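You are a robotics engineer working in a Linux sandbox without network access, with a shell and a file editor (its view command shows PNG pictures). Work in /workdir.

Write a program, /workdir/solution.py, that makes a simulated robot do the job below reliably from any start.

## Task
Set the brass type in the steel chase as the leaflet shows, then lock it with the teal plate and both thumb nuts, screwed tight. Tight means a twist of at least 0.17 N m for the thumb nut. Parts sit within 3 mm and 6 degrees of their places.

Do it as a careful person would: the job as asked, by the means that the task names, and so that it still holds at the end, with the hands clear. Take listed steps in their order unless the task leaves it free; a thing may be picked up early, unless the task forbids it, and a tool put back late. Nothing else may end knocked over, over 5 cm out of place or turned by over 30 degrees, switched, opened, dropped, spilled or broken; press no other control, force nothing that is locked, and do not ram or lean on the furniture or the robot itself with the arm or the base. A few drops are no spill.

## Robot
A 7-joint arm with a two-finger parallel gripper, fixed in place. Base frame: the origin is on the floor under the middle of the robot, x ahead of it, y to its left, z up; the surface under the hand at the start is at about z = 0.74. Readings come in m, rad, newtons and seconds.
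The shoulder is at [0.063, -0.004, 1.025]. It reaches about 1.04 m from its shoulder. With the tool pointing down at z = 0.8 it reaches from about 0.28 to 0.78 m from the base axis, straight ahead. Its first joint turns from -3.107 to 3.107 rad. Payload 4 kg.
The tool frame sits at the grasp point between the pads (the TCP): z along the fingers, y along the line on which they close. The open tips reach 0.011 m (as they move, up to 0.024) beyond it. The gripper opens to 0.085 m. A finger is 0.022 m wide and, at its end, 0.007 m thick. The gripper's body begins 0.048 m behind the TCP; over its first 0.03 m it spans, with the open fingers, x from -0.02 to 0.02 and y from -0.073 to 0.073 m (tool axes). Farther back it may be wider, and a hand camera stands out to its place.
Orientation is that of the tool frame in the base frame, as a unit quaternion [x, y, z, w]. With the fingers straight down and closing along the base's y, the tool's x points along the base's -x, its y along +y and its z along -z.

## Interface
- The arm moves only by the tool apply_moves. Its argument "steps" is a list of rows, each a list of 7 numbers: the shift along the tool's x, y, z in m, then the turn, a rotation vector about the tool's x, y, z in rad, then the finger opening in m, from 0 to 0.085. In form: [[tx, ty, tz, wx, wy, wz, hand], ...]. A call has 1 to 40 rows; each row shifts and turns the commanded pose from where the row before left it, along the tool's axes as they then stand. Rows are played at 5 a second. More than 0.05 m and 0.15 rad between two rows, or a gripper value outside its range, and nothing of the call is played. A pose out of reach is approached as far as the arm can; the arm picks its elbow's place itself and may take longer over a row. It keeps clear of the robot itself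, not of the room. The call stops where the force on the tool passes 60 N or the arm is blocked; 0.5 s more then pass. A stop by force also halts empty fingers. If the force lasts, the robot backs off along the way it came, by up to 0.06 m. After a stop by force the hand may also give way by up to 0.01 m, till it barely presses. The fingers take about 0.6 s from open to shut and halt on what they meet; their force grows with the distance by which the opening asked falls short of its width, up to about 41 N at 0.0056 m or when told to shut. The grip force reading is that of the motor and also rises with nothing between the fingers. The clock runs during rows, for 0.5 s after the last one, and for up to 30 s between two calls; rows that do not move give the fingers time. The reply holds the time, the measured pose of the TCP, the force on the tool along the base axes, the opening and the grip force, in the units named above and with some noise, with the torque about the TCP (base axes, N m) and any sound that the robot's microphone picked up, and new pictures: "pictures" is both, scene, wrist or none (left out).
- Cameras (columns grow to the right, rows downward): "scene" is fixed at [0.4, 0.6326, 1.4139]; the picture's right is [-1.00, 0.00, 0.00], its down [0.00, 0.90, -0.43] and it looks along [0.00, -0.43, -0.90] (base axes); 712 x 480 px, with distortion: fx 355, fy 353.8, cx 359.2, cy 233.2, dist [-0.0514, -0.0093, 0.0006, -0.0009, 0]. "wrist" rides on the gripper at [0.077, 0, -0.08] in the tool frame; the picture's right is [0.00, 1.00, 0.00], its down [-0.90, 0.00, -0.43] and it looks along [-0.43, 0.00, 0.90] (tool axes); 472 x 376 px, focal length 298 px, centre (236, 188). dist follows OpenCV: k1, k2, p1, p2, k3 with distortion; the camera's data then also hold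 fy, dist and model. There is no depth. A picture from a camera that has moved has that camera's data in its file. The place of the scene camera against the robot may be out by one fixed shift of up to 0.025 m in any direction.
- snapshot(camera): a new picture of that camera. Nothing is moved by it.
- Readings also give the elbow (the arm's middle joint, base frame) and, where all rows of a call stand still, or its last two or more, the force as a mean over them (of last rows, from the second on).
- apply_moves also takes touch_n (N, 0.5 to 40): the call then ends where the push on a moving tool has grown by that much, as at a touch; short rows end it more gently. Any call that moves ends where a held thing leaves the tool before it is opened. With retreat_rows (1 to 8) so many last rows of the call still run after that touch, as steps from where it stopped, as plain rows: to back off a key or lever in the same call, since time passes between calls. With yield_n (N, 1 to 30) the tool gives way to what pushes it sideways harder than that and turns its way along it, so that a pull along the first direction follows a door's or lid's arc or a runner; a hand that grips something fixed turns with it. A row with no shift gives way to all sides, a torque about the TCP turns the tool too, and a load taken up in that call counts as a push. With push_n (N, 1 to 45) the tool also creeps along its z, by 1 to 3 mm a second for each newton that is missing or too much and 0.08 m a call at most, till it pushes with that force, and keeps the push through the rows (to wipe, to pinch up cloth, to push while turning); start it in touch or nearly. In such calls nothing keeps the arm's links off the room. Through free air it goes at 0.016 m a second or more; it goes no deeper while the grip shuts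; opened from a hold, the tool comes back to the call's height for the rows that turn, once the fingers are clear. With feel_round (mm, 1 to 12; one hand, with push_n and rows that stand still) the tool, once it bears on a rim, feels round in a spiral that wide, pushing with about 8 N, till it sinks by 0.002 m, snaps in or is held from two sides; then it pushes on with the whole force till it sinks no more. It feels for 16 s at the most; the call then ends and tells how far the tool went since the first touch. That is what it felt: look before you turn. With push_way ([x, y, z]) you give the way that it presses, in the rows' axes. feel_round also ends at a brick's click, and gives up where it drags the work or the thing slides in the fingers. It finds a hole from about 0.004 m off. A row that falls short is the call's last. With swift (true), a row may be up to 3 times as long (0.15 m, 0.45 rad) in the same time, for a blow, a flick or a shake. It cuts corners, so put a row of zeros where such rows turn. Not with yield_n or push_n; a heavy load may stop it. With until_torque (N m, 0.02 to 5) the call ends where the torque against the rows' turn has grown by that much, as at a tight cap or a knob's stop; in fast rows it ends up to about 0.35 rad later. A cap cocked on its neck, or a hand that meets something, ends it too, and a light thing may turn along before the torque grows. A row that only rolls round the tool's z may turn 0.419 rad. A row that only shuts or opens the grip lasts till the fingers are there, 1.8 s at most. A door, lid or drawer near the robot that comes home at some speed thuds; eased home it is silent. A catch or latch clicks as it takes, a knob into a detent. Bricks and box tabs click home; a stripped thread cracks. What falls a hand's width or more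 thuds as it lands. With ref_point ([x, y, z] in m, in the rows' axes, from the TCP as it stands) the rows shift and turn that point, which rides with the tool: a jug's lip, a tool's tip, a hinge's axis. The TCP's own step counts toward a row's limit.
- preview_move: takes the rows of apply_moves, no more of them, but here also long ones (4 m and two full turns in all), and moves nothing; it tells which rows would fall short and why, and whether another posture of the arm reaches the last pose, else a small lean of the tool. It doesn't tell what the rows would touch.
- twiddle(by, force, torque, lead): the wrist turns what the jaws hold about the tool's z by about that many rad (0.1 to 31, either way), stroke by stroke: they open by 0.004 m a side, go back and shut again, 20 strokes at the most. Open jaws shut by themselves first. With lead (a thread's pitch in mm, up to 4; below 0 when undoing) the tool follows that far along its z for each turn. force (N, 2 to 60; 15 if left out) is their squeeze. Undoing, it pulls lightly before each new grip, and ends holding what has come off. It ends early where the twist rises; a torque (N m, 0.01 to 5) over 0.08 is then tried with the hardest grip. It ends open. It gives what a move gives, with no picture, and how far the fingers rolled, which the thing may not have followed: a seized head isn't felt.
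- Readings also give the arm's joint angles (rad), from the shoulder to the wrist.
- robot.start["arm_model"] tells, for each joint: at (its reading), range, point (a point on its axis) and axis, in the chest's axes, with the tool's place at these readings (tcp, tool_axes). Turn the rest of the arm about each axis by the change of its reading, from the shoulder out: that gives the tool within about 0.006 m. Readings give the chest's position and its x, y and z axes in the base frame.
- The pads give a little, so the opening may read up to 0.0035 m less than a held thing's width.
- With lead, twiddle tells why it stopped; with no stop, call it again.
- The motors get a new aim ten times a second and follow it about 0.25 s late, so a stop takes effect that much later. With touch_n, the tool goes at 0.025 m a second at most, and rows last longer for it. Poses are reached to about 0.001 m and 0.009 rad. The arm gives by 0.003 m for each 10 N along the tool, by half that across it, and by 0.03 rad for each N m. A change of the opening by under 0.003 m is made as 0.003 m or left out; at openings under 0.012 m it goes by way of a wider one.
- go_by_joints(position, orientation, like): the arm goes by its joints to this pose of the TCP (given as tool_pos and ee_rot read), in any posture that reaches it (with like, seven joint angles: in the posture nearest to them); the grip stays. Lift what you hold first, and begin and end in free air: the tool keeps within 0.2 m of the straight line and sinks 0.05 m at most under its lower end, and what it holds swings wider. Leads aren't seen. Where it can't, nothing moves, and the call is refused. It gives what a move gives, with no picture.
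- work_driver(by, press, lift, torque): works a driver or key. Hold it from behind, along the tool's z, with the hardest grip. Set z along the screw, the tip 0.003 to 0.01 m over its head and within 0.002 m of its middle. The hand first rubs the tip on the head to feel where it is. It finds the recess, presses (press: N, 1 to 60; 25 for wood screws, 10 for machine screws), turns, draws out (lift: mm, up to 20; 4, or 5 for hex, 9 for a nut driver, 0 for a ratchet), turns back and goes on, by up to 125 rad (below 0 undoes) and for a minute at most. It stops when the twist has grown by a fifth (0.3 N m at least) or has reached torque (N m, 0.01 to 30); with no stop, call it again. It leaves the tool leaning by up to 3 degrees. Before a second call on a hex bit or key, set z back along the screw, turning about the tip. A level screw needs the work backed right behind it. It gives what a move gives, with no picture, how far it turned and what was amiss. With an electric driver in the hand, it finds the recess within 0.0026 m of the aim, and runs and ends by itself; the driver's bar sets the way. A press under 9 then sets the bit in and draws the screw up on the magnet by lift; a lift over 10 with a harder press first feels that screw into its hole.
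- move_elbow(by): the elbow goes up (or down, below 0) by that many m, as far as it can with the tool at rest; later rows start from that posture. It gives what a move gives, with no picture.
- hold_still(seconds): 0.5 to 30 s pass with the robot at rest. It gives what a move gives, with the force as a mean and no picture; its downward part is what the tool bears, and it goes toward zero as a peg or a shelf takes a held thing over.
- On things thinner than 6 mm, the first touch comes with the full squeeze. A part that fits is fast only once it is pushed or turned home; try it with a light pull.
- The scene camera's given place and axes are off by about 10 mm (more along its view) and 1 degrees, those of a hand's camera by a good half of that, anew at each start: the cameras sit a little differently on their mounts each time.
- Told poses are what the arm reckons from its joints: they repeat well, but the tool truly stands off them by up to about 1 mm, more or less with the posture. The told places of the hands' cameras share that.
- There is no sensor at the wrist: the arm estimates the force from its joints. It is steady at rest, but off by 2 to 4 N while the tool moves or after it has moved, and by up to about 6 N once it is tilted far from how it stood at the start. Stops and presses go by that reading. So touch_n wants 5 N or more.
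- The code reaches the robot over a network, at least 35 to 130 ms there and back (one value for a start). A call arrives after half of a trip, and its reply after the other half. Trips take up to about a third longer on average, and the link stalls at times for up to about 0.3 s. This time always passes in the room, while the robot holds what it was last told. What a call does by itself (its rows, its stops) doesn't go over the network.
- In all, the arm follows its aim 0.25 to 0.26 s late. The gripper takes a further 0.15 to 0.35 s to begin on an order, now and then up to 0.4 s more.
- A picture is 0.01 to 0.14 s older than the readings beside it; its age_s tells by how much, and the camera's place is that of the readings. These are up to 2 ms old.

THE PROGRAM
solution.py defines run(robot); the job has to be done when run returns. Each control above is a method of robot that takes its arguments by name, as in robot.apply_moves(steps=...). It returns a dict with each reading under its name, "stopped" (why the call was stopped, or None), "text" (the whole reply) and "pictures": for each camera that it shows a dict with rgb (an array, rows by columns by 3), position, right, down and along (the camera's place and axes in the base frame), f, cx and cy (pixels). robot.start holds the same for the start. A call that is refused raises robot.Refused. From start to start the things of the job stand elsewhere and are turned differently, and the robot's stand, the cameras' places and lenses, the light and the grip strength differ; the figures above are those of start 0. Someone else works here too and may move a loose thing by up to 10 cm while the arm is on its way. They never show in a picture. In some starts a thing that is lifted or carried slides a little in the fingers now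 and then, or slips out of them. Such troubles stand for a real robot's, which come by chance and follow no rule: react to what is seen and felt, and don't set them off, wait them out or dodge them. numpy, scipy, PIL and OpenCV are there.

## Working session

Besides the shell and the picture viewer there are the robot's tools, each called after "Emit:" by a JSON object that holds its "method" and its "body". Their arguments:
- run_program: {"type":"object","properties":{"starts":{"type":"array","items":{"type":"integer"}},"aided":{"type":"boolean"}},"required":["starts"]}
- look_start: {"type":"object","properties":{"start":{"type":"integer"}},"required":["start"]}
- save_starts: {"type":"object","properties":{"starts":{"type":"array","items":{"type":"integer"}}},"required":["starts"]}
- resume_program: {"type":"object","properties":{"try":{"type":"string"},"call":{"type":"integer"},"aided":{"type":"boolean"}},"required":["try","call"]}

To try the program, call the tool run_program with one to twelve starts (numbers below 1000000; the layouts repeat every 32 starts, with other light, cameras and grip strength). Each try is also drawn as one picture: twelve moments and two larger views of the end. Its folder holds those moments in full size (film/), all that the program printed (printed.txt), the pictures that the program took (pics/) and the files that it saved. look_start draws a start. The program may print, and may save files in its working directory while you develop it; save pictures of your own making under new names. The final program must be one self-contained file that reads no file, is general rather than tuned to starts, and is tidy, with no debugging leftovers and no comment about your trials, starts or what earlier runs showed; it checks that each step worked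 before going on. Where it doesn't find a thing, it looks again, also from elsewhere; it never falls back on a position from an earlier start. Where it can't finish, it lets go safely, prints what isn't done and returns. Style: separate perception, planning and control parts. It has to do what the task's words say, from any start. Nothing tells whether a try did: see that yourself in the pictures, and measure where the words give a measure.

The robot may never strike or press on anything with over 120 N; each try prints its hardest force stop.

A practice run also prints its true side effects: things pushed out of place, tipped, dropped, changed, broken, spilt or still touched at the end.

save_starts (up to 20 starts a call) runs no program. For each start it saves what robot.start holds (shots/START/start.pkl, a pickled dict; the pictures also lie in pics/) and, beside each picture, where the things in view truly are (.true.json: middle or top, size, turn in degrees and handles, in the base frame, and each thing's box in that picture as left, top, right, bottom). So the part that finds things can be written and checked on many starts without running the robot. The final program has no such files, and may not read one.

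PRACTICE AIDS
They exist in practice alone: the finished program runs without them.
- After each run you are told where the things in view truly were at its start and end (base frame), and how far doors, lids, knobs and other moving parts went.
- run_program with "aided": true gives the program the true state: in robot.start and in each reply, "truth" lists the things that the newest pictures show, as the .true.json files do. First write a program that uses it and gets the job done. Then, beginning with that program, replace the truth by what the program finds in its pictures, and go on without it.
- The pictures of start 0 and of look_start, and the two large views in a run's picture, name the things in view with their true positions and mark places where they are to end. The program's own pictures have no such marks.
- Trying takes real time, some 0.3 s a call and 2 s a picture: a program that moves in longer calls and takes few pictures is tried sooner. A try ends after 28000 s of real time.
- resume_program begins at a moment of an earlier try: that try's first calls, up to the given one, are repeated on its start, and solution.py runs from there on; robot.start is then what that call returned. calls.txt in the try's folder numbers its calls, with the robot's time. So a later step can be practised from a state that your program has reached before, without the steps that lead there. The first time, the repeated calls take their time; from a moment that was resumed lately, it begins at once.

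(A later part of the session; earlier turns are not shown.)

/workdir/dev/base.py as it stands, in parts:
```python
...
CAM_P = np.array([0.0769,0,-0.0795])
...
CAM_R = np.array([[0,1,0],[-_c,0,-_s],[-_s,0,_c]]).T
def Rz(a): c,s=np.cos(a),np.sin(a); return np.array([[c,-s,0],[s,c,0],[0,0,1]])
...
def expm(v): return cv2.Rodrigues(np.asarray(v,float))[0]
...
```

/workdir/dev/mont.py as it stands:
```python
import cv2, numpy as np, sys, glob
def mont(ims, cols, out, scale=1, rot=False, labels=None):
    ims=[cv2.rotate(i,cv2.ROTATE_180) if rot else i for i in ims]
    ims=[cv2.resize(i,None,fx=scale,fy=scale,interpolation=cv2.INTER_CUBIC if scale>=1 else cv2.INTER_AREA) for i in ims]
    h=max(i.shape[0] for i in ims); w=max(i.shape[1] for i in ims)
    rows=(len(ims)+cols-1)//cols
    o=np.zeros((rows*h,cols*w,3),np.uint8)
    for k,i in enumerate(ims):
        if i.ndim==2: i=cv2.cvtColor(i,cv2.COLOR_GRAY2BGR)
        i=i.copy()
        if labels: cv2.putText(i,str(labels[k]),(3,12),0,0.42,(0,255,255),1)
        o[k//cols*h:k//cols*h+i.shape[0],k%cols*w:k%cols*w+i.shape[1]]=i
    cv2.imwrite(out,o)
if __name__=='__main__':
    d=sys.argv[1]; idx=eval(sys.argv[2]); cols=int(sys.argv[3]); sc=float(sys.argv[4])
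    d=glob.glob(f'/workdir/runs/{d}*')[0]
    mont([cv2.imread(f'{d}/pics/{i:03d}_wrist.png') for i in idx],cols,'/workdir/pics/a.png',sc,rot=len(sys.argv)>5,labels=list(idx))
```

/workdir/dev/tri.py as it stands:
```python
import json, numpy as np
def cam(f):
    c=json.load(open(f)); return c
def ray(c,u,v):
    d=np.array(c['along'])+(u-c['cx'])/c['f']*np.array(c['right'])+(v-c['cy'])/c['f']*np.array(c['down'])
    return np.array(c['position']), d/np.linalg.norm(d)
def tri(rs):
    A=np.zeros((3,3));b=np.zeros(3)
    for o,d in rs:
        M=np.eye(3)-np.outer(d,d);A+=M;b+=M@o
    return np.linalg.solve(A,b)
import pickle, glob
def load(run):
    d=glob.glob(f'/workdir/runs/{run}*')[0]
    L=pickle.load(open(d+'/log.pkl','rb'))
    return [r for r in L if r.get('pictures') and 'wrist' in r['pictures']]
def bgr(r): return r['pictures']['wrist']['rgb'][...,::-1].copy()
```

View /workdir/pics/a.png

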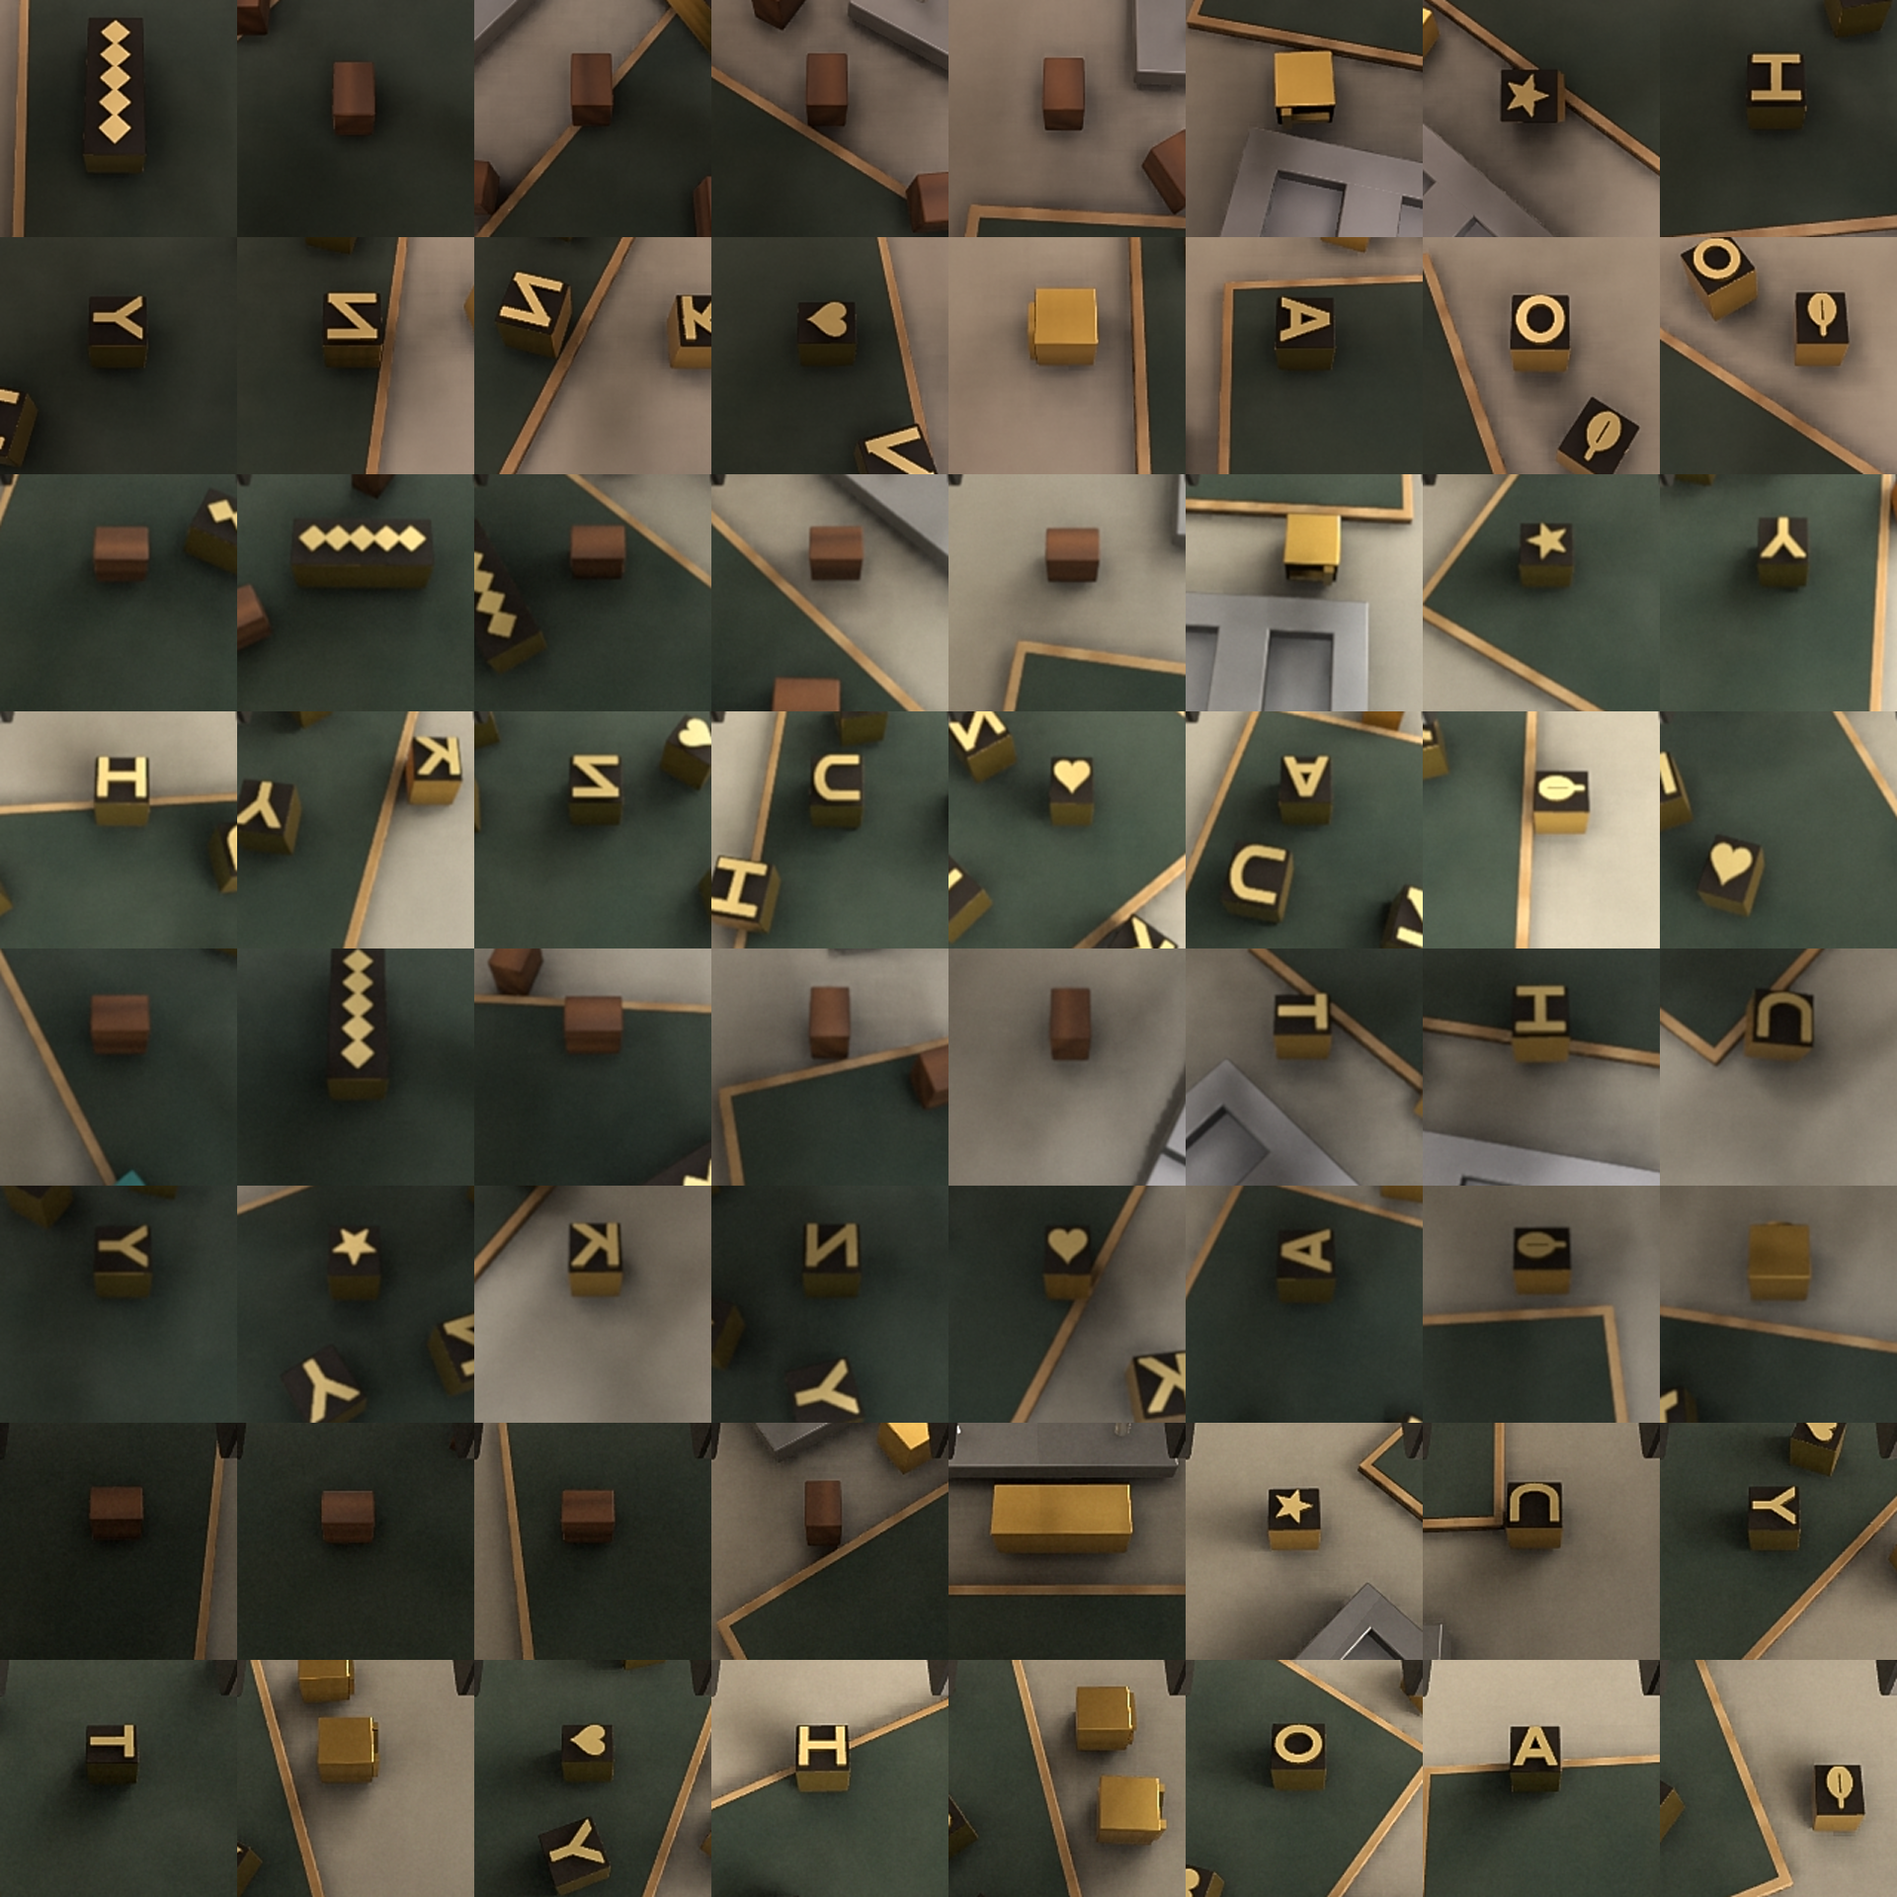

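```bash
cd /workdir; cat > dev/vis.py <<'EOF'
import sys; sys.path.insert(0,'/workdir/dev')
from base import *
from tri import load, bgr
from mont import mont
from scipy.spatial import cKDTree
np.set_printoptions(precision=3,suppress=True,linewidth=200)
MM=1e-3
def pose(R=None,p=(0,0,0)):
    T=np.eye(4); T[:3,3]=p
    if R is not None: T[:3,:3]=R
    return T
def inv(T): return pose(T[:3,:3].T,-T[:3,:3].T@T[:3,3])
def xf(T,P): return np.asarray(P)@T[:3,:3].T+T[:3,3]
def nudge(x): return pose(expm(x[3:6]),x[:3])
NOMINAL=pose(CAM_R,CAM_P)
def tip_reach(o): return 0.024-0.05715+np.sqrt(0.05715**2-(o/2-0.0062)**2)
def box(lo,hi,T=np.eye(4)):
    lo,hi=np.array(lo,float),np.array(hi,float)
    return (T@pose(p=(lo+hi)/2),abs(hi-lo)/2)
def finger_boxes(o,T,m=0.0015):
    z=tip_reach(o); out=[]
    for s in (-1,1):
        out+=[box((-.011-m,s*(o/2-m*0.3),z-.04),(.011+m,s*(o/2+.0075+m),z+m),T),
              box((-.009-m,s*(o/2+.004),z-.04),(.009+m,s*(o/2+.014+m),z+m-0.003),T),
              box((-.02,s*(o/2-m),z-.09),(.02,s*(o/2+.045),z-.036),T)]
    return out
def hidden(P,eye,boxes):
    out=np.zeros(len(P),bool)
    for T,h in boxes:
        a=(P-T[:3,3])@T[:3,:3]; d=(eye-T[:3,3])@T[:3,:3]-a
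        d=np.where(abs(d)<1e-12,1e-12,d); g=h-3e-5
        t1,t2=(-g-a)/d,(g-a)/d
        out|=np.maximum(np.minimum(t1,t2).max(1),0)<np.minimum(np.maximum(t1,t2).min(1),1)
    return out
class View:
    def __init__(s,r,mount=NOMINAL):
        w=r['pictures']['wrist']; s.rgb=w['rgb']; s.img=s.rgb.astype(np.float32)
        U,_,V=np.linalg.svd(np.array([w['right'],w['down'],w['along']]).T)
        s.tool=pose(U@V,w['position'])@inv(NOMINAL)
        s.f,s.c=w['f'],np.array([w['cx'],w['cy']])-0.5; s.opening=r['opening']; s.tag=r.get('tag'); s.q=r['joint angles']; s.truth=r.get('truth')
        s.set_mount(mount)
    def set_mount(s,m): s.T=s.tool@m; s.eye=s.T[:3,3]
    def project(s,P,T=None):
        T=s.T if T is None else T
        c=(P-T[:3,3])@T[:3,:3]
        return c[...,:2]/np.maximum(c[...,2:],1e-3)*s.f+s.c
    def ray(s,uv):
        uv=np.asarray(uv,float); d=np.concatenate([(uv-s.c)/s.f,np.ones(uv.shape[:-1]+(1,))],-1)
        return d@s.T[:3,:3].T
    def on_plane(s,uv,z):
        d=s.ray(uv); return s.eye+d*((z-s.eye[2])/d[...,2:])
    def inside(s,uv,m=3):
        h,w=s.img.shape[:2]; return (uv[...,0]>m)&(uv[...,0]<w-1-m)&(uv[...,1]>m)&(uv[...,1]<h-1-m)
    def sample(s,uv,img=None,interp=cv2.INTER_LINEAR):
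        uv=uv.astype(np.float32); return cv2.remap(s.img if img is None else img,uv[...,0],uv[...,1],interp,borderMode=cv2.BORDER_REPLICATE)
    def rectify(s,T,xs,ys,img=None):
        X,Y=np.meshgrid(xs,ys); P=xf(T,np.stack([X,Y,0*X],-1))
        return s.sample(s.project(P),img,cv2.INTER_CUBIC)
def segs(lines,step=None,counts=None):
    P,Tn,I=[],[],[]
    for k,(a,b) in enumerate(lines):
        a,b=np.array(a,float),np.array(b,float); L=np.linalg.norm(b-a)
        n=counts[k] if counts is not None else max(1,int(round((L-2*MM)/step)))
        t=(MM+(np.arange(n)+.5)/n*(L-2*MM))/L
        P.append(a+t[:,None]*(b-a)); Tn.append(np.tile((b-a)/L,(n,1))); I+=[k]*n
    return np.vstack(P),np.vstack(Tn),np.array(I)
def find_edges(v,P,Tn,I,boxes,reach):
    ok=~hidden(P,v.eye,boxes+finger_boxes(v.opening,v.tool))
    uv=v.project(P); ok&=v.inside(uv)
    t=v.project(P+1e-4*Tn)-uv; t/=np.linalg.norm(t,axis=1,keepdims=True)+1e-12; n=np.c_[-t[:,1],t[:,0]]
    idx=np.nonzero(ok)[0]
    if len(idx)<3: return None
    uv,t,n=uv[idx],t[idx],n[idx]
    pairs=cKDTree(uv).query_pairs(5,output_type='ndarray'); crowd=np.ones(len(idx))
    if len(pairs):
        a,b=pairs.T; gap=abs(((uv[a]-uv[b])*n[a]).sum(1))
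        bad=(I[idx][a]!=I[idx][b])&(abs((t[a]*t[b]).sum(1))>.9)&(gap>.3)&(gap<3)
        crowd[a[bad]]=crowd[b[bad]]=0.05
    k=np.arange(-reach-1.5,reach+1.51,.5)
    prof=sum(v.sample(uv[:,None]+k[None,:,None]*n[:,None]+j*t[:,None],interp=cv2.INTER_CUBIC) for j in (-1.2,0,1.2))/3
    g=np.linalg.norm(prof[:,3:]-prof[:,:-3],axis=2)/1.5; kk=(k[3:]+k[:-3])/2
    peak=(g[:,1:-1]>=g[:,:-2])&(g[:,1:-1]>g[:,2:])
    j=(np.sqrt(g[:,1:-1])*peak*np.exp(-.5*(kk[1:-1]/(.7*reach))**2)).argmax(1)+1; r=np.arange(len(j))
    a,b,c=g[r,j-1],g[r,j],g[r,j+1]
    off=kk[j]+.25*(a-c)/np.minimum(a-2*b+c,-1e-6)
    w=peak[r,j-1]*b**2/(b**2+5.**2)*crowd
    return idx,uv+np.clip(off,-reach,reach)[:,None]*n,n,w
def draw(v,P,boxes=(),scale=2,im=None,col=(0,255,0)):
    if im is None: im=cv2.resize(v.rgb[...,::-1],None,fx=scale,fy=scale,interpolation=cv2.INTER_CUBIC)
    ok=~hidden(P,v.eye,list(boxes))
    for u in (v.project(P[ok])+.5)*scale-.5:
        if abs(u).max()<5000: cv2.circle(im,(int(u[0]*16),int(u[1]*16)),8,col,-1,cv2.LINE_AA,4)
    return im
G0=dict(back=12.,rail=124.,end=180.,half=60.,pitch=38.,chan=21.,h=8.,base=10.)
def chase_geo(g):
    b,L,E,H,p,c,h,t=[g[k]*MM for k in ('back','rail','end','half','pitch','chan','h','base')]
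    ys=[-H,-p-c/2,-p+c/2,-c/2,c/2,p-c/2,p+c/2,H]
    top=[(-b,-H)]
    for i in range(0,8,2):
        if i: top+=[(0,ys[i-1]),(0,ys[i])]
        top+=[(L,ys[i]),(L,ys[i+1])]
    top+=[(-b,H)]
    lines=[((*top[i-1],h),(*top[i],h)) for i in range(len(top))]
    lines+=[((*top[i-1],0),(*top[i],0)) for i in range(2,len(top)-1)]
    lines+=[((L,-H,0),(E,-H,0)),((E,-H,0),(E,H,0)),((E,H,0),(L,H,0))]
    low=[(-b,-H,-t),(E,-H,-t),(E,H,-t),(-b,H,-t)]
    lines+=[(low[i-1],low[i]) for i in range(4)]
    boxes=[((-b,-H,-t),(E,H,0)),((-b,-H,-MM),(0,H,h))]+[((-MM,ys[i],-MM),(L,ys[i+1],h)) for i in range(0,8,2)]
    return lines,boxes
def coarse_chase(v,z=0.758):
    c=v.on_plane(v.c,z); res=1.5*MM; xs=np.arange(-170,171)*res; best=(-1,)
    lines,_=chase_geo(G0); P,Tn,I=segs([l for l in lines if l[0][2]>0 or l[0][0]>0.15 or l[1][0]>.15 and l[0][2]==0],res)
    K=np.zeros((2,91,141),np.float32)
    for p,t in zip(P,Tn): K[int(abs(t[0])>.5),int(round(p[1]/res))+45,int(round(p[0]/res))+12]=1 if abs(t[0])>.5 else 1.5
    for yaw in np.radians(np.arange(-180,180,1.5)):
        T=pose(Rz(yaw),c); X,Y=np.meshgrid(xs,xs); uv=v.project(xf(T,np.stack([X,Y,0*X],-1)))
        im=cv2.GaussianBlur(np.log(v.sample(uv)+10),(0,0),.8); ins=v.inside(uv)
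        gx,gy=[np.linalg.norm(cv2.Sobel(im,cv2.CV_32F,a,1-a),axis=2) for a in (1,0)]
        ex,ey=[(cv2.dilate(np.clip(a-2*b,0,None)/(a+.25),np.ones((2,2)))*ins).astype(np.float32) for a,b in ((gx,gy),(gy,gx))]
        S=(cv2.matchTemplate(ex,K[0],cv2.TM_CCORR)+cv2.matchTemplate(ey,K[1],cv2.TM_CCORR))/K.sum()
        _,m,_,(i,j)=cv2.minMaxLoc(S)
        if m>best[0]: best=(m,T@pose(p=(xs[i+12],xs[j+45],-0.008)))
    return best
EOF
cat > dev/cal1.py <<'EOF'
from vis import *
def calib(V,free=(),G=G0,verbose=True):
    sc,C0=coarse_chase(V[1])
    keys=list(free); x=np.zeros(12+len(keys)+1)
    cnt=np.bincount(segs(chase_geo(G)[0],3*MM)[2])
    def state(x):
        g=dict(G); 
        for k,d in zip(keys,x[12:]): g[k]+=d*1000
        lines,boxes=chase_geo(g); C=C0@nudge(x[:6]); P,Tn,I=segs(lines,counts=cnt)
        return g,C,NOMINAL@nudge(x[6:12]),xf(C,P),Tn@C[:3,:3].T,I,[box(a,b,C) for a,b in boxes]
    # each view on its own first
    obs=[]
    g,C,M,P,Tn,I,B=state(x)
    for v in V:
        s,Cv=coarse_chase(v); lines,boxes=chase_geo(G); Pl,Tl,I=segs(lines,counts=cnt)
        for reach in (7,6,5,4,3,3,2,2):
            e=find_edges(v,xf(Cv,Pl),Tl@Cv[:3,:3].T,I,[box(a,b,Cv) for a,b in boxes],reach); idx,uv,n,w=e
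            f=lambda y:((v.project(xf(Cv@nudge(y),Pl[idx]))-uv)*n).sum(1)
            r=f(np.zeros(6)); J=np.array([(f(d)-r)/1e-5 for d in np.eye(6)*1e-5]).T; y=np.zeros(6)
            for _ in range(5):
                ww=w/(1+((r+J@y)/(reach/4))**2); y=-np.linalg.solve(J.T@(J*ww[:,None])+np.diag([1e3]*3+[1e4]*3),J.T@(ww*r))
            Cv=Cv@nudge(y)
        obs.append(e)
    for it,reach in enumerate((None,None,None,3,2,2,2,2,2)):
        g,C,M,P,Tn,I,B=state(x)
        for v in V: v.set_mount(M); v.f=298*(1+x[-1])
        if reach: obs=[find_edges(v,P,Tn,I,B,reach) for v in V]
        def f(x):
            g,C,M,P,*_=state(x); out=[]
            for v,(idx,uv,n,w) in zip(V,obs):
                v.f=298*(1+x[-1]); out.append(((v.project(P[idx],v.tool@M)-uv)*n).sum(1))
            return np.concatenate(out)
        w=np.concatenate([o[3] for o in obs]); r=f(x); J=np.array([(f(x+d)-r)/1e-5 for d in np.eye(len(x))*1e-5]).T; y=0*x
        pr=np.ones(len(x)); pr[-1]=1 if 'h' in keys else 1e12
        for _ in range(6):
            ww=w/(1+((r+J@y)/(.5 if reach else 10/(1+3*it)))**2); y=-np.linalg.solve(J.T@(J*ww[:,None])+np.diag(pr),J.T@(ww*r))
        x=x+y
    g,C,M,P,Tn,I,B=state(x)
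    for v in V: v.set_mount(M)
    r=f(x)
    if verbose:
        print('mount',(M[:3,3]-CAM_P)*1000,np.degrees(x[9:12]),'f',v.f.round(1),'chase',C[:3,3]*1000,Rot.from_matrix(C[:3,:3]).as_euler('xyz',degrees=True),'med',np.median(abs(r[w>.5])).round(3))
        print({k:round(float(a),2) for k,a in g.items()})
    return M,C,P,B
if __name__=='__main__':
  for s in (0,2,6,13):
    V=[View(r) for r in load(f'007_start{s}') if r['tag']=='chase']
    M,C,P,B=calib(V,G0.keys())
    if s==0: mont([draw(v,P,B+finger_boxes(v.opening,v.tool)) for v in V[:8:2]],2,'/workdir/pics/a.png',0.8)
EOF
cd dev; time python3 cal1.py
```

```text
mount [-8.975  0.724 12.957] [-0.229 -0.46   0.309] f 302.3 chase [612.075 152.362 754.542] [ -0.094   0.169 -90.375] med 0.189
{'back': 10.98, 'rail': 121.17, 'end': 177.04, 'half': 58.53, 'pitch': 37.09, 'chan': 21.26, 'h': 4.99, 'base': -4.13}
mount [0.869 0.664 2.424] [-0.04   0.468 -0.506] f 302.6 chase [561.828 251.772 751.389] [ -0.014   0.089 -89.816] med 0.279
{'back': 11.44, 'rail': 120.64, 'end': 176.72, 'half': 58.37, 'pitch': 36.91, 'chan': 20.99, 'h': 8.44, 'base': 10.13}
mount [-3.545  0.506 14.802] [-0.045  0.091  0.396] f 301.6 chase [510.975  -8.336 750.458] [  0.088   0.328 -90.511] med 0.257
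{'back': 121.06, 'rail': 115.49, 'end': 67.36, 'half': 58.39, 'pitch': 35.82, 'chan': 19.23, 'h': 7.73, 'base': -7.74}
mount [-1.519 -0.741 -2.389] [-0.329 -0.234  0.484] f 301.0 chase [612.185 101.607 750.425] [ -0.17    0.086 -90.186] med 0.19
{'back': 10.95, 'rail': 120.58, 'end': 176.93, 'half': 58.49, 'pitch': 36.95, 'chan': 20.66, 'h': 8.79, 'base': 8.41}
real	2m21.066s
user	2m26.908s
sys	0m7.598s
```

View /workdir/pics/a.png

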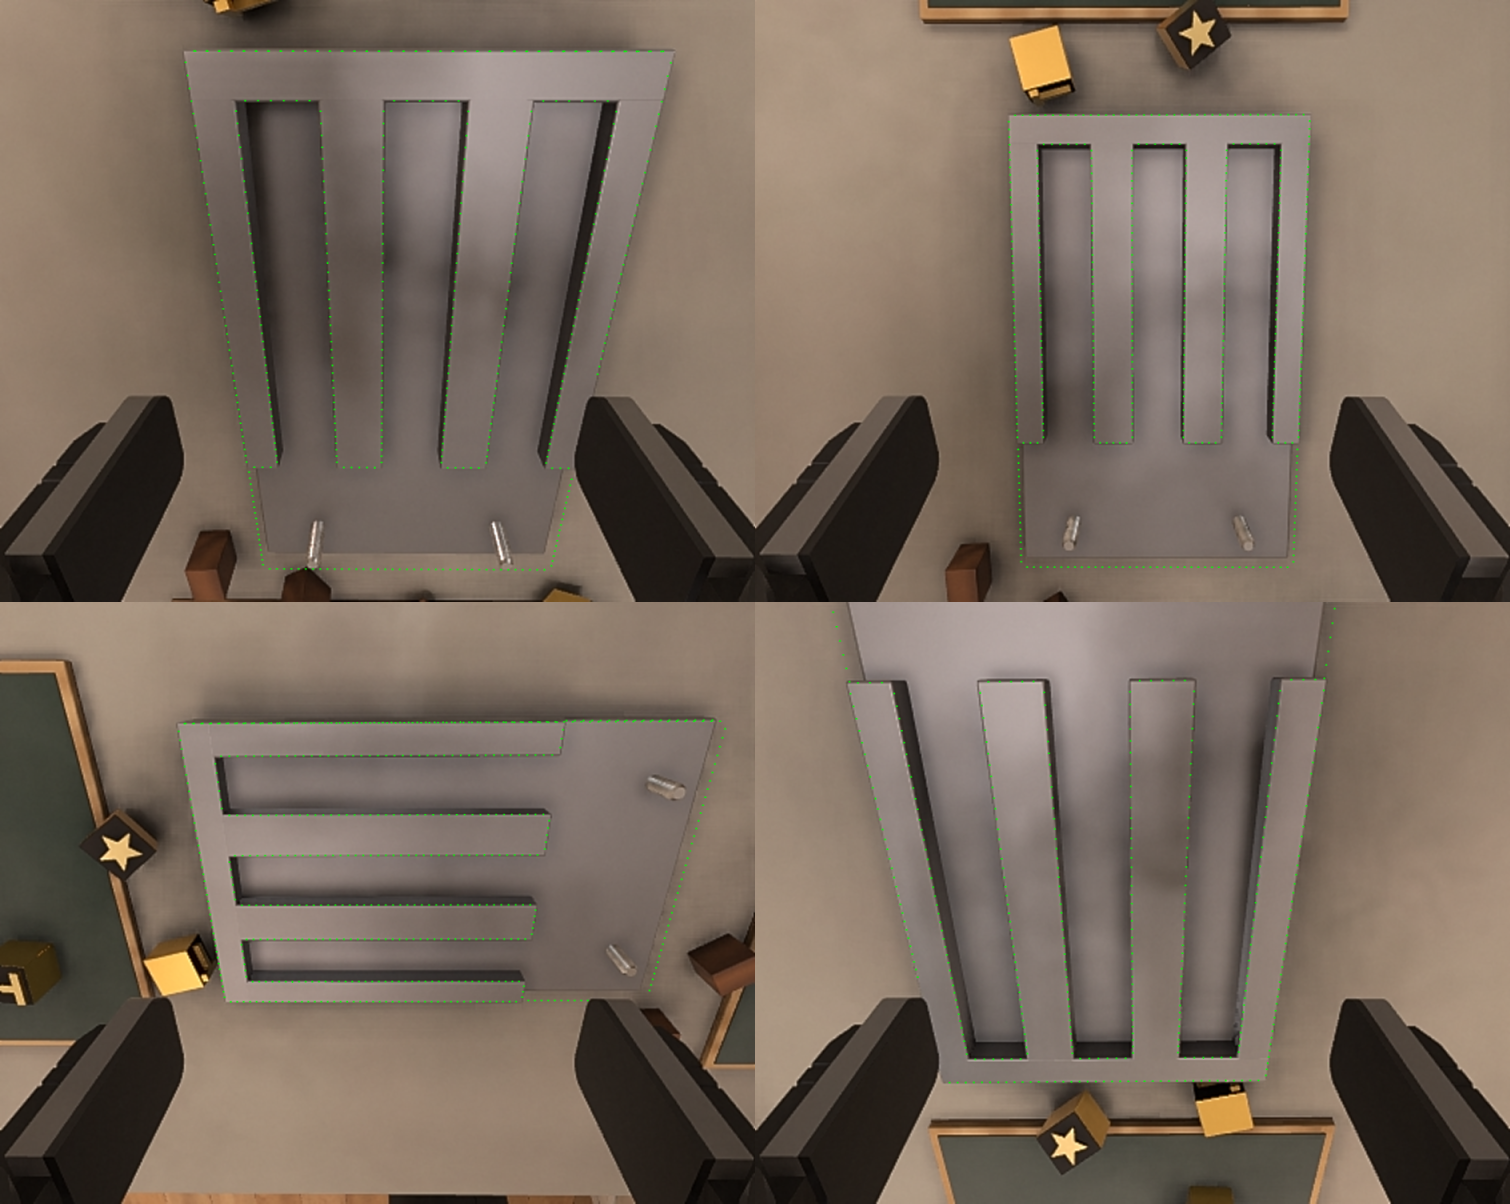

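```bash
cd /workdir/dev; python3 - <<'EOF'
s=open('vis.py').read()
s=s.replace("G0=dict(back=12.,rail=124.,end=180.,half=60.,pitch=38.,chan=21.,h=8.,base=10.)","G0=dict(back=11.,rail=121.,end=177.,half=58.5,pitch=37.,chan=21.,h=9.,base=10.)")
s=s[:s.index("def coarse_chase")]+'''def coarse_chase(v,z=0.759,yaws=None,dzs=np.arange(-24,25,6)*MM):
    c=v.on_plane(v.c,z); res=1.5*MM; xs=np.arange(-170,171)*res; best=(-1,)
    lines,_=chase_geo(G0); P,Tn,I=segs([l for l in lines if l[0][2]>0 or (max(l[0][0],l[1][0])>0.15 and l[0][2]==0)],res)
    X,Y=np.meshgrid(xs,xs); grid=np.stack([X,Y,0*X],-1); L=cv2.GaussianBlur(np.log(v.img+10),(0,0),.7)
    def grads(T):
        uv=v.project(xf(T,grid)); im=cv2.GaussianBlur(v.sample(uv,L),(0,0),.6); ins=v.inside(uv)[...,None]
        return [cv2.Sobel(im,cv2.CV_32F,a,1-a)*ins for a in (1,0)]
    if yaws is None:
        gx,gy=[g.sum(2) for g in grads(pose(p=c))]; m=np.hypot(gx,gy)
        h=np.bincount((np.degrees(np.arctan2(gy,gx)).round().astype(int)%90).ravel(),(m/(m+1)*(m>.4)).ravel(),90)
        h=sum(np.roll(h,k)*w for k,w in zip((-2,-1,0,1,2),(1,2,3,2,1)))
        peaks=[a for a in np.argsort(-h) if h[a]>=h[a-1] and h[a]>=h[(a+1)%90]][:2]
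        yaws=np.radians([a+90*k+d for a in peaks for k in range(4) for d in (-1.5,0,1.5)])
    for yaw in yaws:
        T=pose(Rz(yaw),c); gx,gy=[np.linalg.norm(g,axis=2) for g in grads(T)]
        ex,ey=[(np.clip(a-2*b,0,None)/(a+.25)).astype(np.float32) for a,b in ((gx,gy),(gy,gx))]
        ex,ey=[e-cv2.blur(e,(9,9)) for e in (ex,ey)]
        for dz in dzs:
            k=(v.eye[2]-z)/(v.eye[2]-z-dz); Q=xf(pose(Rz(0)),P)
            # where the points fall on the plane z if the chase stands dz higher
            K=np.zeros((2,101,161),np.float32); along=abs(Tn[:,0])>.5
            K[along.astype(int),np.round(k*P[:,1]/res).astype(int)+50,np.round(k*P[:,0]/res).astype(int)+12]=np.where(along,1,1.5)
            S=(cv2.matchTemplate(ex,K[0],cv2.TM_CCORR)+cv2.matchTemplate(ey,K[1],cv2.TM_CCORR))/K.sum()
            _,m,_,(i,j)=cv2.minMaxLoc(S)
            if m>best[0]:
                p=xf(T,[xs[i+12],xs[j+50],0]); best=(m,pose(Rz(yaw),v.eye+(p-v.eye)/k-[0,0,G0['h']*MM]))
    return best
'''
s=s.replace("        return c[...,:2]/np.maximum(c[...,2:],1e-3)*s.f+s.c","        x=c[...,:2]/np.maximum(c[...,2:],1e-3)\n        if s.k1: x=x*(1+s.k1*np.minimum((x*x).sum(-1,keepdims=True),1.5))\n        return x*s.f+s.c")
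s=s.replace("class View:\n","class View:\n    k1=0\n")
open('vis.py','w').write(s)
s=open('cal1.py').read()
s=s.replace("x=np.zeros(12+len(keys)+1)","x=np.zeros(12+len(keys)+5)")
s=s.replace("s,Cv=coarse_chase(v);","s,Cv=coarse_chase(v,yaws=np.arctan2(C0[1,0],C0[0,0])+np.radians([-1,0,1]));")
s=s.replace("v.f=298*(1+x[-1])","lens(v,x)").replace("def calib(","def lens(v,x):\n    v.f=298*(1+x[-1]+np.array([0,x[-5]])); v.k1=x[-2]; v.c=np.array([235.5,187.5])+x[-4:-2]*1000\ndef calib(")
s=s.replace("pr[-1]=1 if 'h' in keys else 1e12","pr[-5:]=np.where(LENS,1,1e14)").replace("verbose=True","verbose=True,LENS=(1,1,1,1,1)")
s=s.replace("'f',v.f.round(1),","'f',v.f.round(1),v.c,round(v.k1,4),")
open('cal1.py','w').write(s)
EOF
time python3 cal1.py
```

```text
mount [-9.426  0.705 13.288] [-0.638 -0.362  0.106] f [309.3 309.7] [235.957 190.312] 0.0038 chase [611.61  150.981 750.187] [ -0.028   0.138 -90.192] med 0.205
{'back': 10.65, 'rail': 118.24, 'end': 173.34, 'half': 57.12, 'pitch': 36.19, 'chan': 20.73, 'h': 8.95, 'base': 10.93}
mount [1.553 0.695 1.912] [ 0.58   0.833 -0.961] f [295.8 296.4] [237.557 183.218] -0.0122 chase [561.465 253.125 752.378] [  0.056   0.062 -89.397] med 0.264
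{'back': 11.71, 'rail': 123.44, 'end': 180.84, 'half': 59.71, 'pitch': 37.73, 'chan': 21.44, 'h': 8.47, 'base': 10.43}
mount [-3.383  0.581 13.227] [-0.08   0.028  0.311] f [300.8 300.4] [235.34  187.733] 0.0084 chase [511.933 102.071 751.039] [ -0.057   0.175 -90.489] med 0.248
{'back': 10.92, 'rail': 121.55, 'end': 178.36, 'half': 58.62, 'pitch': 37.22, 'chan': 21.44, 'h': 8.39, 'base': 12.81}
mount [-1.162 -0.88  -1.919] [-0.277 -0.013  0.092] f [298.  298.7] [236.493 186.457] -0.0103 chase [611.423 102.277 750.585] [ -0.226   0.139 -89.786] med 0.18
{'back': 11.14, 'rail': 121.6, 'end': 178.6, 'half': 59.02, 'pitch': 37.26, 'chan': 20.84, 'h': 8.81, 'base': 8.07}
real	0m10.196s
user	0m12.158s
sys	0m0.348s
```

```bash
cd /workdir/dev; cat > cal2.py <<'EOF'
from cal1 import *
def sfm(V,G,keys,LENS):
    M,C,P,B=calib(V,(),G,False,(0,0,0,0,0))
    cnt=np.bincount(segs(chase_geo(G)[0],3*MM)[2]); T0=[v.T.copy() for v in V]; nv=len(V)
    x=np.zeros(6*nv+len(keys)+5)
    def state(x):
        g=dict(G)
        for k,d in zip(keys,x[6*nv:]): g[k]+=d*1000
        lines,boxes=chase_geo(g); P,Tn,I=segs(lines,counts=cnt)
        for k,v in enumerate(V): v.T=T0[k]@nudge(x[6*k:6*k+6]); v.eye=v.T[:3,3]; lens(v,x)
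        return g,xf(C,P),Tn@C[:3,:3].T,I,[box(a,b,C) for a,b in boxes]
    for reach in (4,3,3,2,2,2,2):
        g,P,Tn,I,B=state(x); obs=[find_edges(v,P,Tn,I,B,reach) for v in V]
        def f(x):
            g,P,*_=state(x); return np.concatenate([((v.project(P[idx])-uv)*n).sum(1) for v,(idx,uv,n,w) in zip(V,obs)])
        w=np.concatenate([o[3] for o in obs]); r=f(x); J=np.array([(f(x+d)-r)/1e-5 for d in np.eye(len(x))*1e-5]).T; y=0*x
        pr=np.ones(len(x)); pr[-5:]=np.where(LENS,1,1e14)
        for _ in range(6):
            ww=w/(1+((r+J@y)/.4)**2); y=-np.linalg.solve(J.T@(J*ww[:,None])+np.diag(pr),J.T@(ww*r))
        x=x+y
    r=f(x); g=state(x)[0]; v=V[0]
    print(v.f.round(1),v.c,round(v.k1,4),np.median(abs(r[w>.5])).round(3),{k:round(float(a),2) for k,a in g.items()})
    return x[:6*nv].reshape(-1,6),C
G=dict(back=11.,rail=122.,end=178.5,half=59,pitch=37.3,chan=21.,h=9.,base=10.)
if __name__=='__main__':
  for s in (0,2,6,13):
    V=[View(r) for r in load(f'007_start{s}') if r['tag']=='chase']
    for LENS in ((1,1,1,1,1),(0,0,0,0,1),(0,0,0,0,0)):
        x,C=sfm(V,G,[k for k in G if k!='half'],LENS)
    print(np.array([(xf(inv(v.T@inv(nudge(y))),xf(C,[.06,0,0]))-xf(inv(v.T),xf(C,[.06,0,0])))*1000 for v,y in zip(V,x)]).T)
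EOF
time python3 cal2.py
```

```text
[192.5 203.6] [241.333 115.497] 0.0214 0.308 {'back': 18.02, 'rail': 123.11, 'end': 178.0, 'half': 59.0, 'pitch': 36.11, 'chan': 20.98, 'h': 4.79, 'base': 2.96}Traceback (most recent call last):
  File "/workdir/dev/cal2.py", line 29, in <module>
    x,C=sfm(V,G,[k for k in G if k!='half'],LENS)
        ~~~^^^^^^^^^^^^^^^^^^^^^^^^^^^^^^^^^^^^^^
  File "/workdir/dev/cal2.py", line 3, in sfm
    M,C,P,B=calib(V,(),G,False,(0,0,0,0,0))
            ~~~~~^^^^^^^^^^^^^^^^^^^^^^^^^^
  File "/workdir/dev/cal1.py", line 5, in calib
    sc,C0=coarse_chase(V[1])
          ~~~~~~~~~~~~^^^^^^
  File "/workdir/dev/vis.py", line 134, in coarse_chase
    K[along.astype(int),np.round(k*P[:,1]/res).astype(int)+50,np.round(k*P[:,0]/res).astype(int)+12]=np.where(along,1,1.5)
    ~^^^^^^^^^^^^^^^^^^^^^^^^^^^^^^^^^^^^^^^^^^^^^^^^^^^^^^^^^^^^^^^^^^^^^^^^^^^^^^^^^^^^^^^^^^^^^^^
IndexError: index 102 is out of bounds for axis 1 with size 101

real	0m4.168s
user	0m5.325s
sys	0m0.255s
```

```bash
cd /workdir/dev; cat > fing0.py <<'EOF'
from vis import *
ims=[]
for s in (0,2,13):
    V=[View(r) for r in load(f'007_start{s}') if r['tag'] in ('chase','survey')]
    med=np.median([v.img for v in V],0)
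    ims.append(np.clip((med[215:,:,::-1]/255)**.7*255,0,255).astype(np.uint8))
mont(ims,1,'/workdir/pics/a.png',2.5)
EOF
python3 fing0.py
```

```text
(no output)
```

View /workdir/pics/a.png

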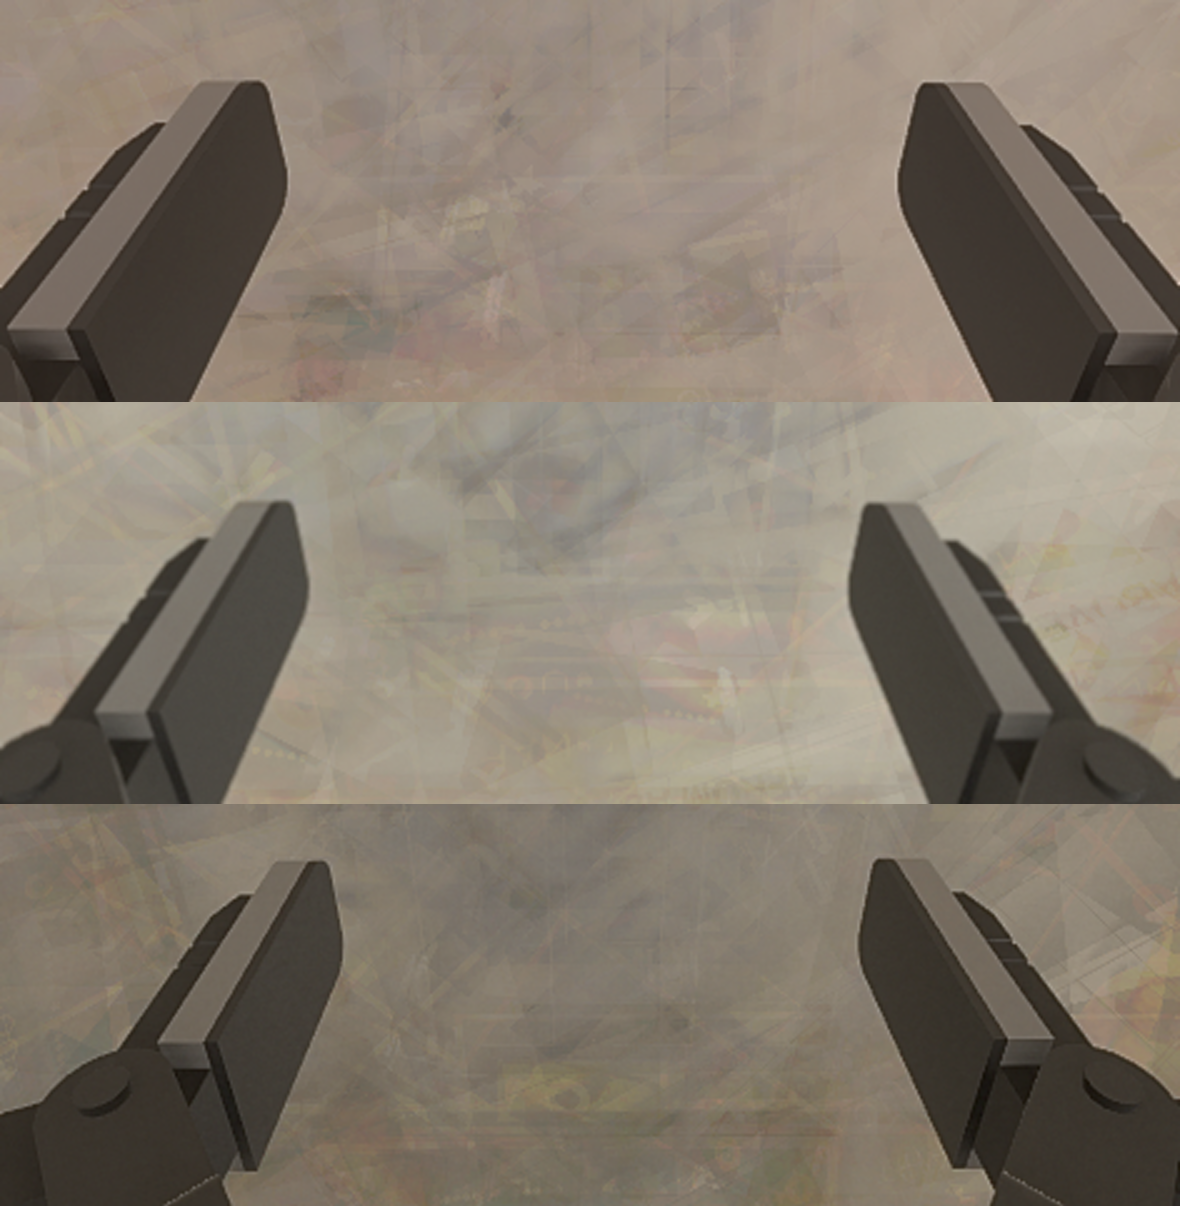

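```bash
cd /workdir/dev; cat > cal3.py <<'EOF'
from vis import *
import vis, copy
F0=dict(w=11.,a=1.2,b=7.5,tip=11.,L=37.5,cx=9.5,cz=0.4,inn=0.)
def finger_lines(g,o):
    w,a,b,tip,L,cx,cz,inn=[g[k]*MM for k in F0]; out=[]
    for s in (-1,1):
        y=lambda d:s*(o/2+d)
        out+=[((w,y(a),tip-L),(w,y(a),tip-.004)),((w,y(b),tip-L),(w,y(b),tip-.004)),((w,y(a),tip-L),(w,y(b),tip-L)),
              ((-w,y(inn),tip-L),(-w,y(inn),tip-.004)),((-.007,y(inn),tip),(.007,y(inn),tip)),((cx,y(0),tip-cz),(cx,y(b),tip-cz))]
    return out
def coarse_mount(m):
    P,Tn,I=segs(finger_lines(F0,m.opening),2*MM)
    g=cv2.GaussianBlur(np.log(m.img.mean(2)+10),(0,0),1.5); G=np.dstack([cv2.Sobel(g,cv2.CV_32F,a,1-a) for a in (1,0)])
    best=np.zeros(3)
    for span,step in ((24,1.5),(2,.5)):
        a=np.arange(-span,span+.01,step)*MM
        D=best+np.stack(np.meshgrid(a,a[abs(a)<=.012],a),-1).reshape(-1,3)
        uv0=m.project(P,NOMINAL); t=m.project(P+1e-4*Tn,NOMINAL)-uv0; t/=np.linalg.norm(t,axis=1,keepdims=True)
        uv=m.project(P[None]-D[:,None],NOMINAL); d=m.sample(uv,G); e=abs(d[...,0]*t[:,1]-d[...,1]*t[:,0])
        S=(e/(e+.3)*m.inside(uv)).sum(1); best=D[S.argmax()]
    return pose(CAM_R,CAM_P+best)
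def lens(v,x):
    v.f=298*(1+x[0]+np.array([0,x[1]])); v.k1=x[2]; v.c=np.array([235.5,187.5])+x[3:5]*1000
def calib(V,allV,G,F,gk=(),fk=(),LENS=(0,0,0,0,0),verbose=True,free=0.3*MM):
    m=copy.copy(V[0]); m.img=np.median([v.img for v in allV],0).astype(np.float32); m.tool=np.eye(4)
    M0=coarse_mount(m)
    for v in V: v.set_mount(M0)
    sc,C0=coarse_chase(V[1],dzs=[-3*MM,0,3*MM]); nv=len(V)
    x=np.zeros(17+len(gk)+len(fk)+6*nv)
    cnt=np.bincount(segs(chase_geo(G)[0],3*MM)[2]); fc=np.bincount(segs(finger_lines(F,.085),.7*MM)[2])
    def state(x):
        g=dict(G); f=dict(F)
        for k,d in zip(gk,x[17:]): g[k]+=d*1000
        for k,d in zip(fk,x[17+len(gk):]): f[k]+=d*1000
        lines,boxes=chase_geo(g); C=C0@nudge(x[:6]); P,Tn,I=segs(lines,counts=cnt); M=M0@nudge(x[6:12])
        for v,y in zip(V+[m],list(x[-6*nv:].reshape(-1,6))+[np.zeros(6)]):
            v.set_mount(nudge(y)@M); lens(v,x[12:17])
        return g,f,C,M,(xf(C,P),Tn@C[:3,:3].T,I,[box(a,b,C) for a,b in boxes]),segs(finger_lines(f,m.opening),counts=fc)
    for it,reach in enumerate((8,8,6,5,4,3,3,2,2,2,2)):
        g,f,C,M,ch,fi=state(x)
        obs=[find_edges(v,*ch,reach) for v in V]
        o=m.opening; m.opening=0.1; m.tool=pose(p=(0,0,-9)); obs.append(find_edges(m,*fi,[],min(reach,3))); m.opening=o; m.tool=np.eye(4)
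        def fun(x):
            g,f,C,M,ch,fi=state(x)
            return np.concatenate([((v.project(P[idx])-uv)*n).sum(1) for v,P,(idx,uv,n,w) in zip(V+[m],[ch[0]]*nv+[fi[0]],obs)])
        w=np.concatenate([o[3] for o in obs]); r=fun(x); J=np.array([(fun(x+d)-r)/1e-5 for d in np.eye(len(x))*1e-5]).T; y=0*x
        pr=np.ones(len(x)); pr[12:17]=np.where(LENS,1,1e14); pr[-6*nv:]=np.tile([1/free**2]*3+[1/(free*3)**2]*3,nv)
        if it<7: pr[12:-6*nv]=1e14
        for _ in range(6):
            ww=w/(1+((r+J@y)/(reach/5))**2); y=-np.linalg.solve(J.T@(J*ww[:,None])+np.diag(pr),J.T@(ww*r)+pr*x)
        x=x+y
    r=fun(x); g,f,C,M,ch,fi=state(x); v=V[0]; nf=len(obs[-1][0])
    if verbose:
        print('mount',(M[:3,3]-CAM_P)*1000,np.degrees(x[9:12]),'f',v.f.round(1),v.c,round(v.k1,4),'chase',C[:3,3]*1000,Rot.from_matrix(C[:3,:3]).as_euler('xyz',degrees=True),'med',np.median(abs(r[w>.5])).round(3),np.median(abs(r[-nf:])).round(3))
        if gk or fk: print({k:round(float(a),2) for k,a in g.items()},{k:round(float(a),2) for k,a in f.items()})
        if verbose>1: print((x[-6*nv:].reshape(-1,6).T*1000).round(2))
    return M,C,m,fi
if __name__=='__main__':
  ims=[]
  for s in (0,2,6,13):
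    A=[View(r) for r in load(f'007_start{s}') if r['tag'] in('chase','survey')]; V=[v for v in A if v.tag=='chase']
    M,C,m,fi=calib(V,A,G0,F0,list(G0),['w','a','b','L','cz','tip'],(1,0,0,0,0),verbose=1+(s==0))
    m.rgb=m.img.astype(np.uint8); ims.append(draw(m,fi[0],scale=2.5)[540:])
  mont(ims[:2],1,'/workdir/pics/a.png')
EOF
time python3 cal3.py
```

```text
mount [-9.675  0.391 12.038] [ 0.012 -0.359 -0.024] f [300.2 300.2] [235.5 187.5] 0.0 chase [611.796 152.734 751.033] [  0.019   0.128 -90.042] med 0.169 0.069
{'back': 11.09, 'rail': 121.81, 'end': 178.87, 'half': 58.9, 'pitch': 37.31, 'chan': 21.38, 'h': 9.15, 'base': 11.0} {'w': 11.84, 'a': 0.18, 'b': 7.15, 'tip': 12.59, 'L': 38.95, 'cx': 9.5, 'cz': 2.63, 'inn': 0.0}
[[ 0.18 -0.08  0.11 -0.23 -0.1  -0.13  0.23  0.02]
 [ 0.05  0.17 -0.    0.09 -0.02 -0.12  0.09 -0.06]
 [-0.01  0.03 -0.22 -0.03  0.03  0.08  0.16 -0.04]
 [ 0.09 -0.25  0.05  0.02 -0.09  0.1  -0.07  0.15]
 [ 0.28  0.26 -0.58 -0.01  0.06 -0.08 -0.05  0.08]
 [ 0.28 -0.07 -0.16  0.17  0.05  0.08 -0.05 -0.29]]
mount [0.808 0.661 3.568] [ 0.013  0.448 -0.225] f [300.1 300.1] [235.5 187.5] -0.0 chase [562.143 252.199 750.083] [ -0.013   0.085 -90.085] med 0.199 0.061
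{'back': 11.56, 'rail': 121.49, 'end': 178.1, 'half': 58.88, 'pitch': 37.23, 'chan': 21.09, 'h': 8.5, 'base': 9.76} {'w': 12.31, 'a': -0.38, 'b': 4.63, 'tip': 14.56, 'L': 39.76, 'cx': 9.5, 'cz': 3.31, 'inn': 0.0}
mount [-3.847 -0.043 14.232] [0.018 0.194 0.019] f [297.8 297.8] [235.5 187.5] 0.0 chase [511.757 102.219 751.008] [  0.124   0.2   -90.176] med 0.191 0.069
{'back': 11.35, 'rail': 121.81, 'end': 179.11, 'half': 58.92, 'pitch': 37.33, 'chan': 21.53, 'h': 8.35, 'base': 12.93} {'w': 12.05, 'a': -0.24, 'b': 4.78, 'tip': 13.28, 'L': 38.85, 'cx': 9.5, 'cz': 1.55, 'inn': 0.0}
mount [-1.155 -1.35  -3.46 ] [-0.319 -0.098  0.28 ] f [299. 299.] [235.5 187.5] -0.0 chase [611.704 102.339 750.884] [ -0.12    0.128 -89.953] med 0.156 0.061
{'back': 11.15, 'rail': 121.7, 'end': 178.74, 'half': 59.08, 'pitch': 37.32, 'chan': 20.87, 'h': 8.91, 'base': 8.04} {'w': 11.77, 'a': 0.43, 'b': 5.38, 'tip': 13.76, 'L': 38.99, 'cx': 9.5, 'cz': 2.71, 'inn': 0.0}
real	0m12.158s
user	0m16.233s
sys	0m0.937s
```

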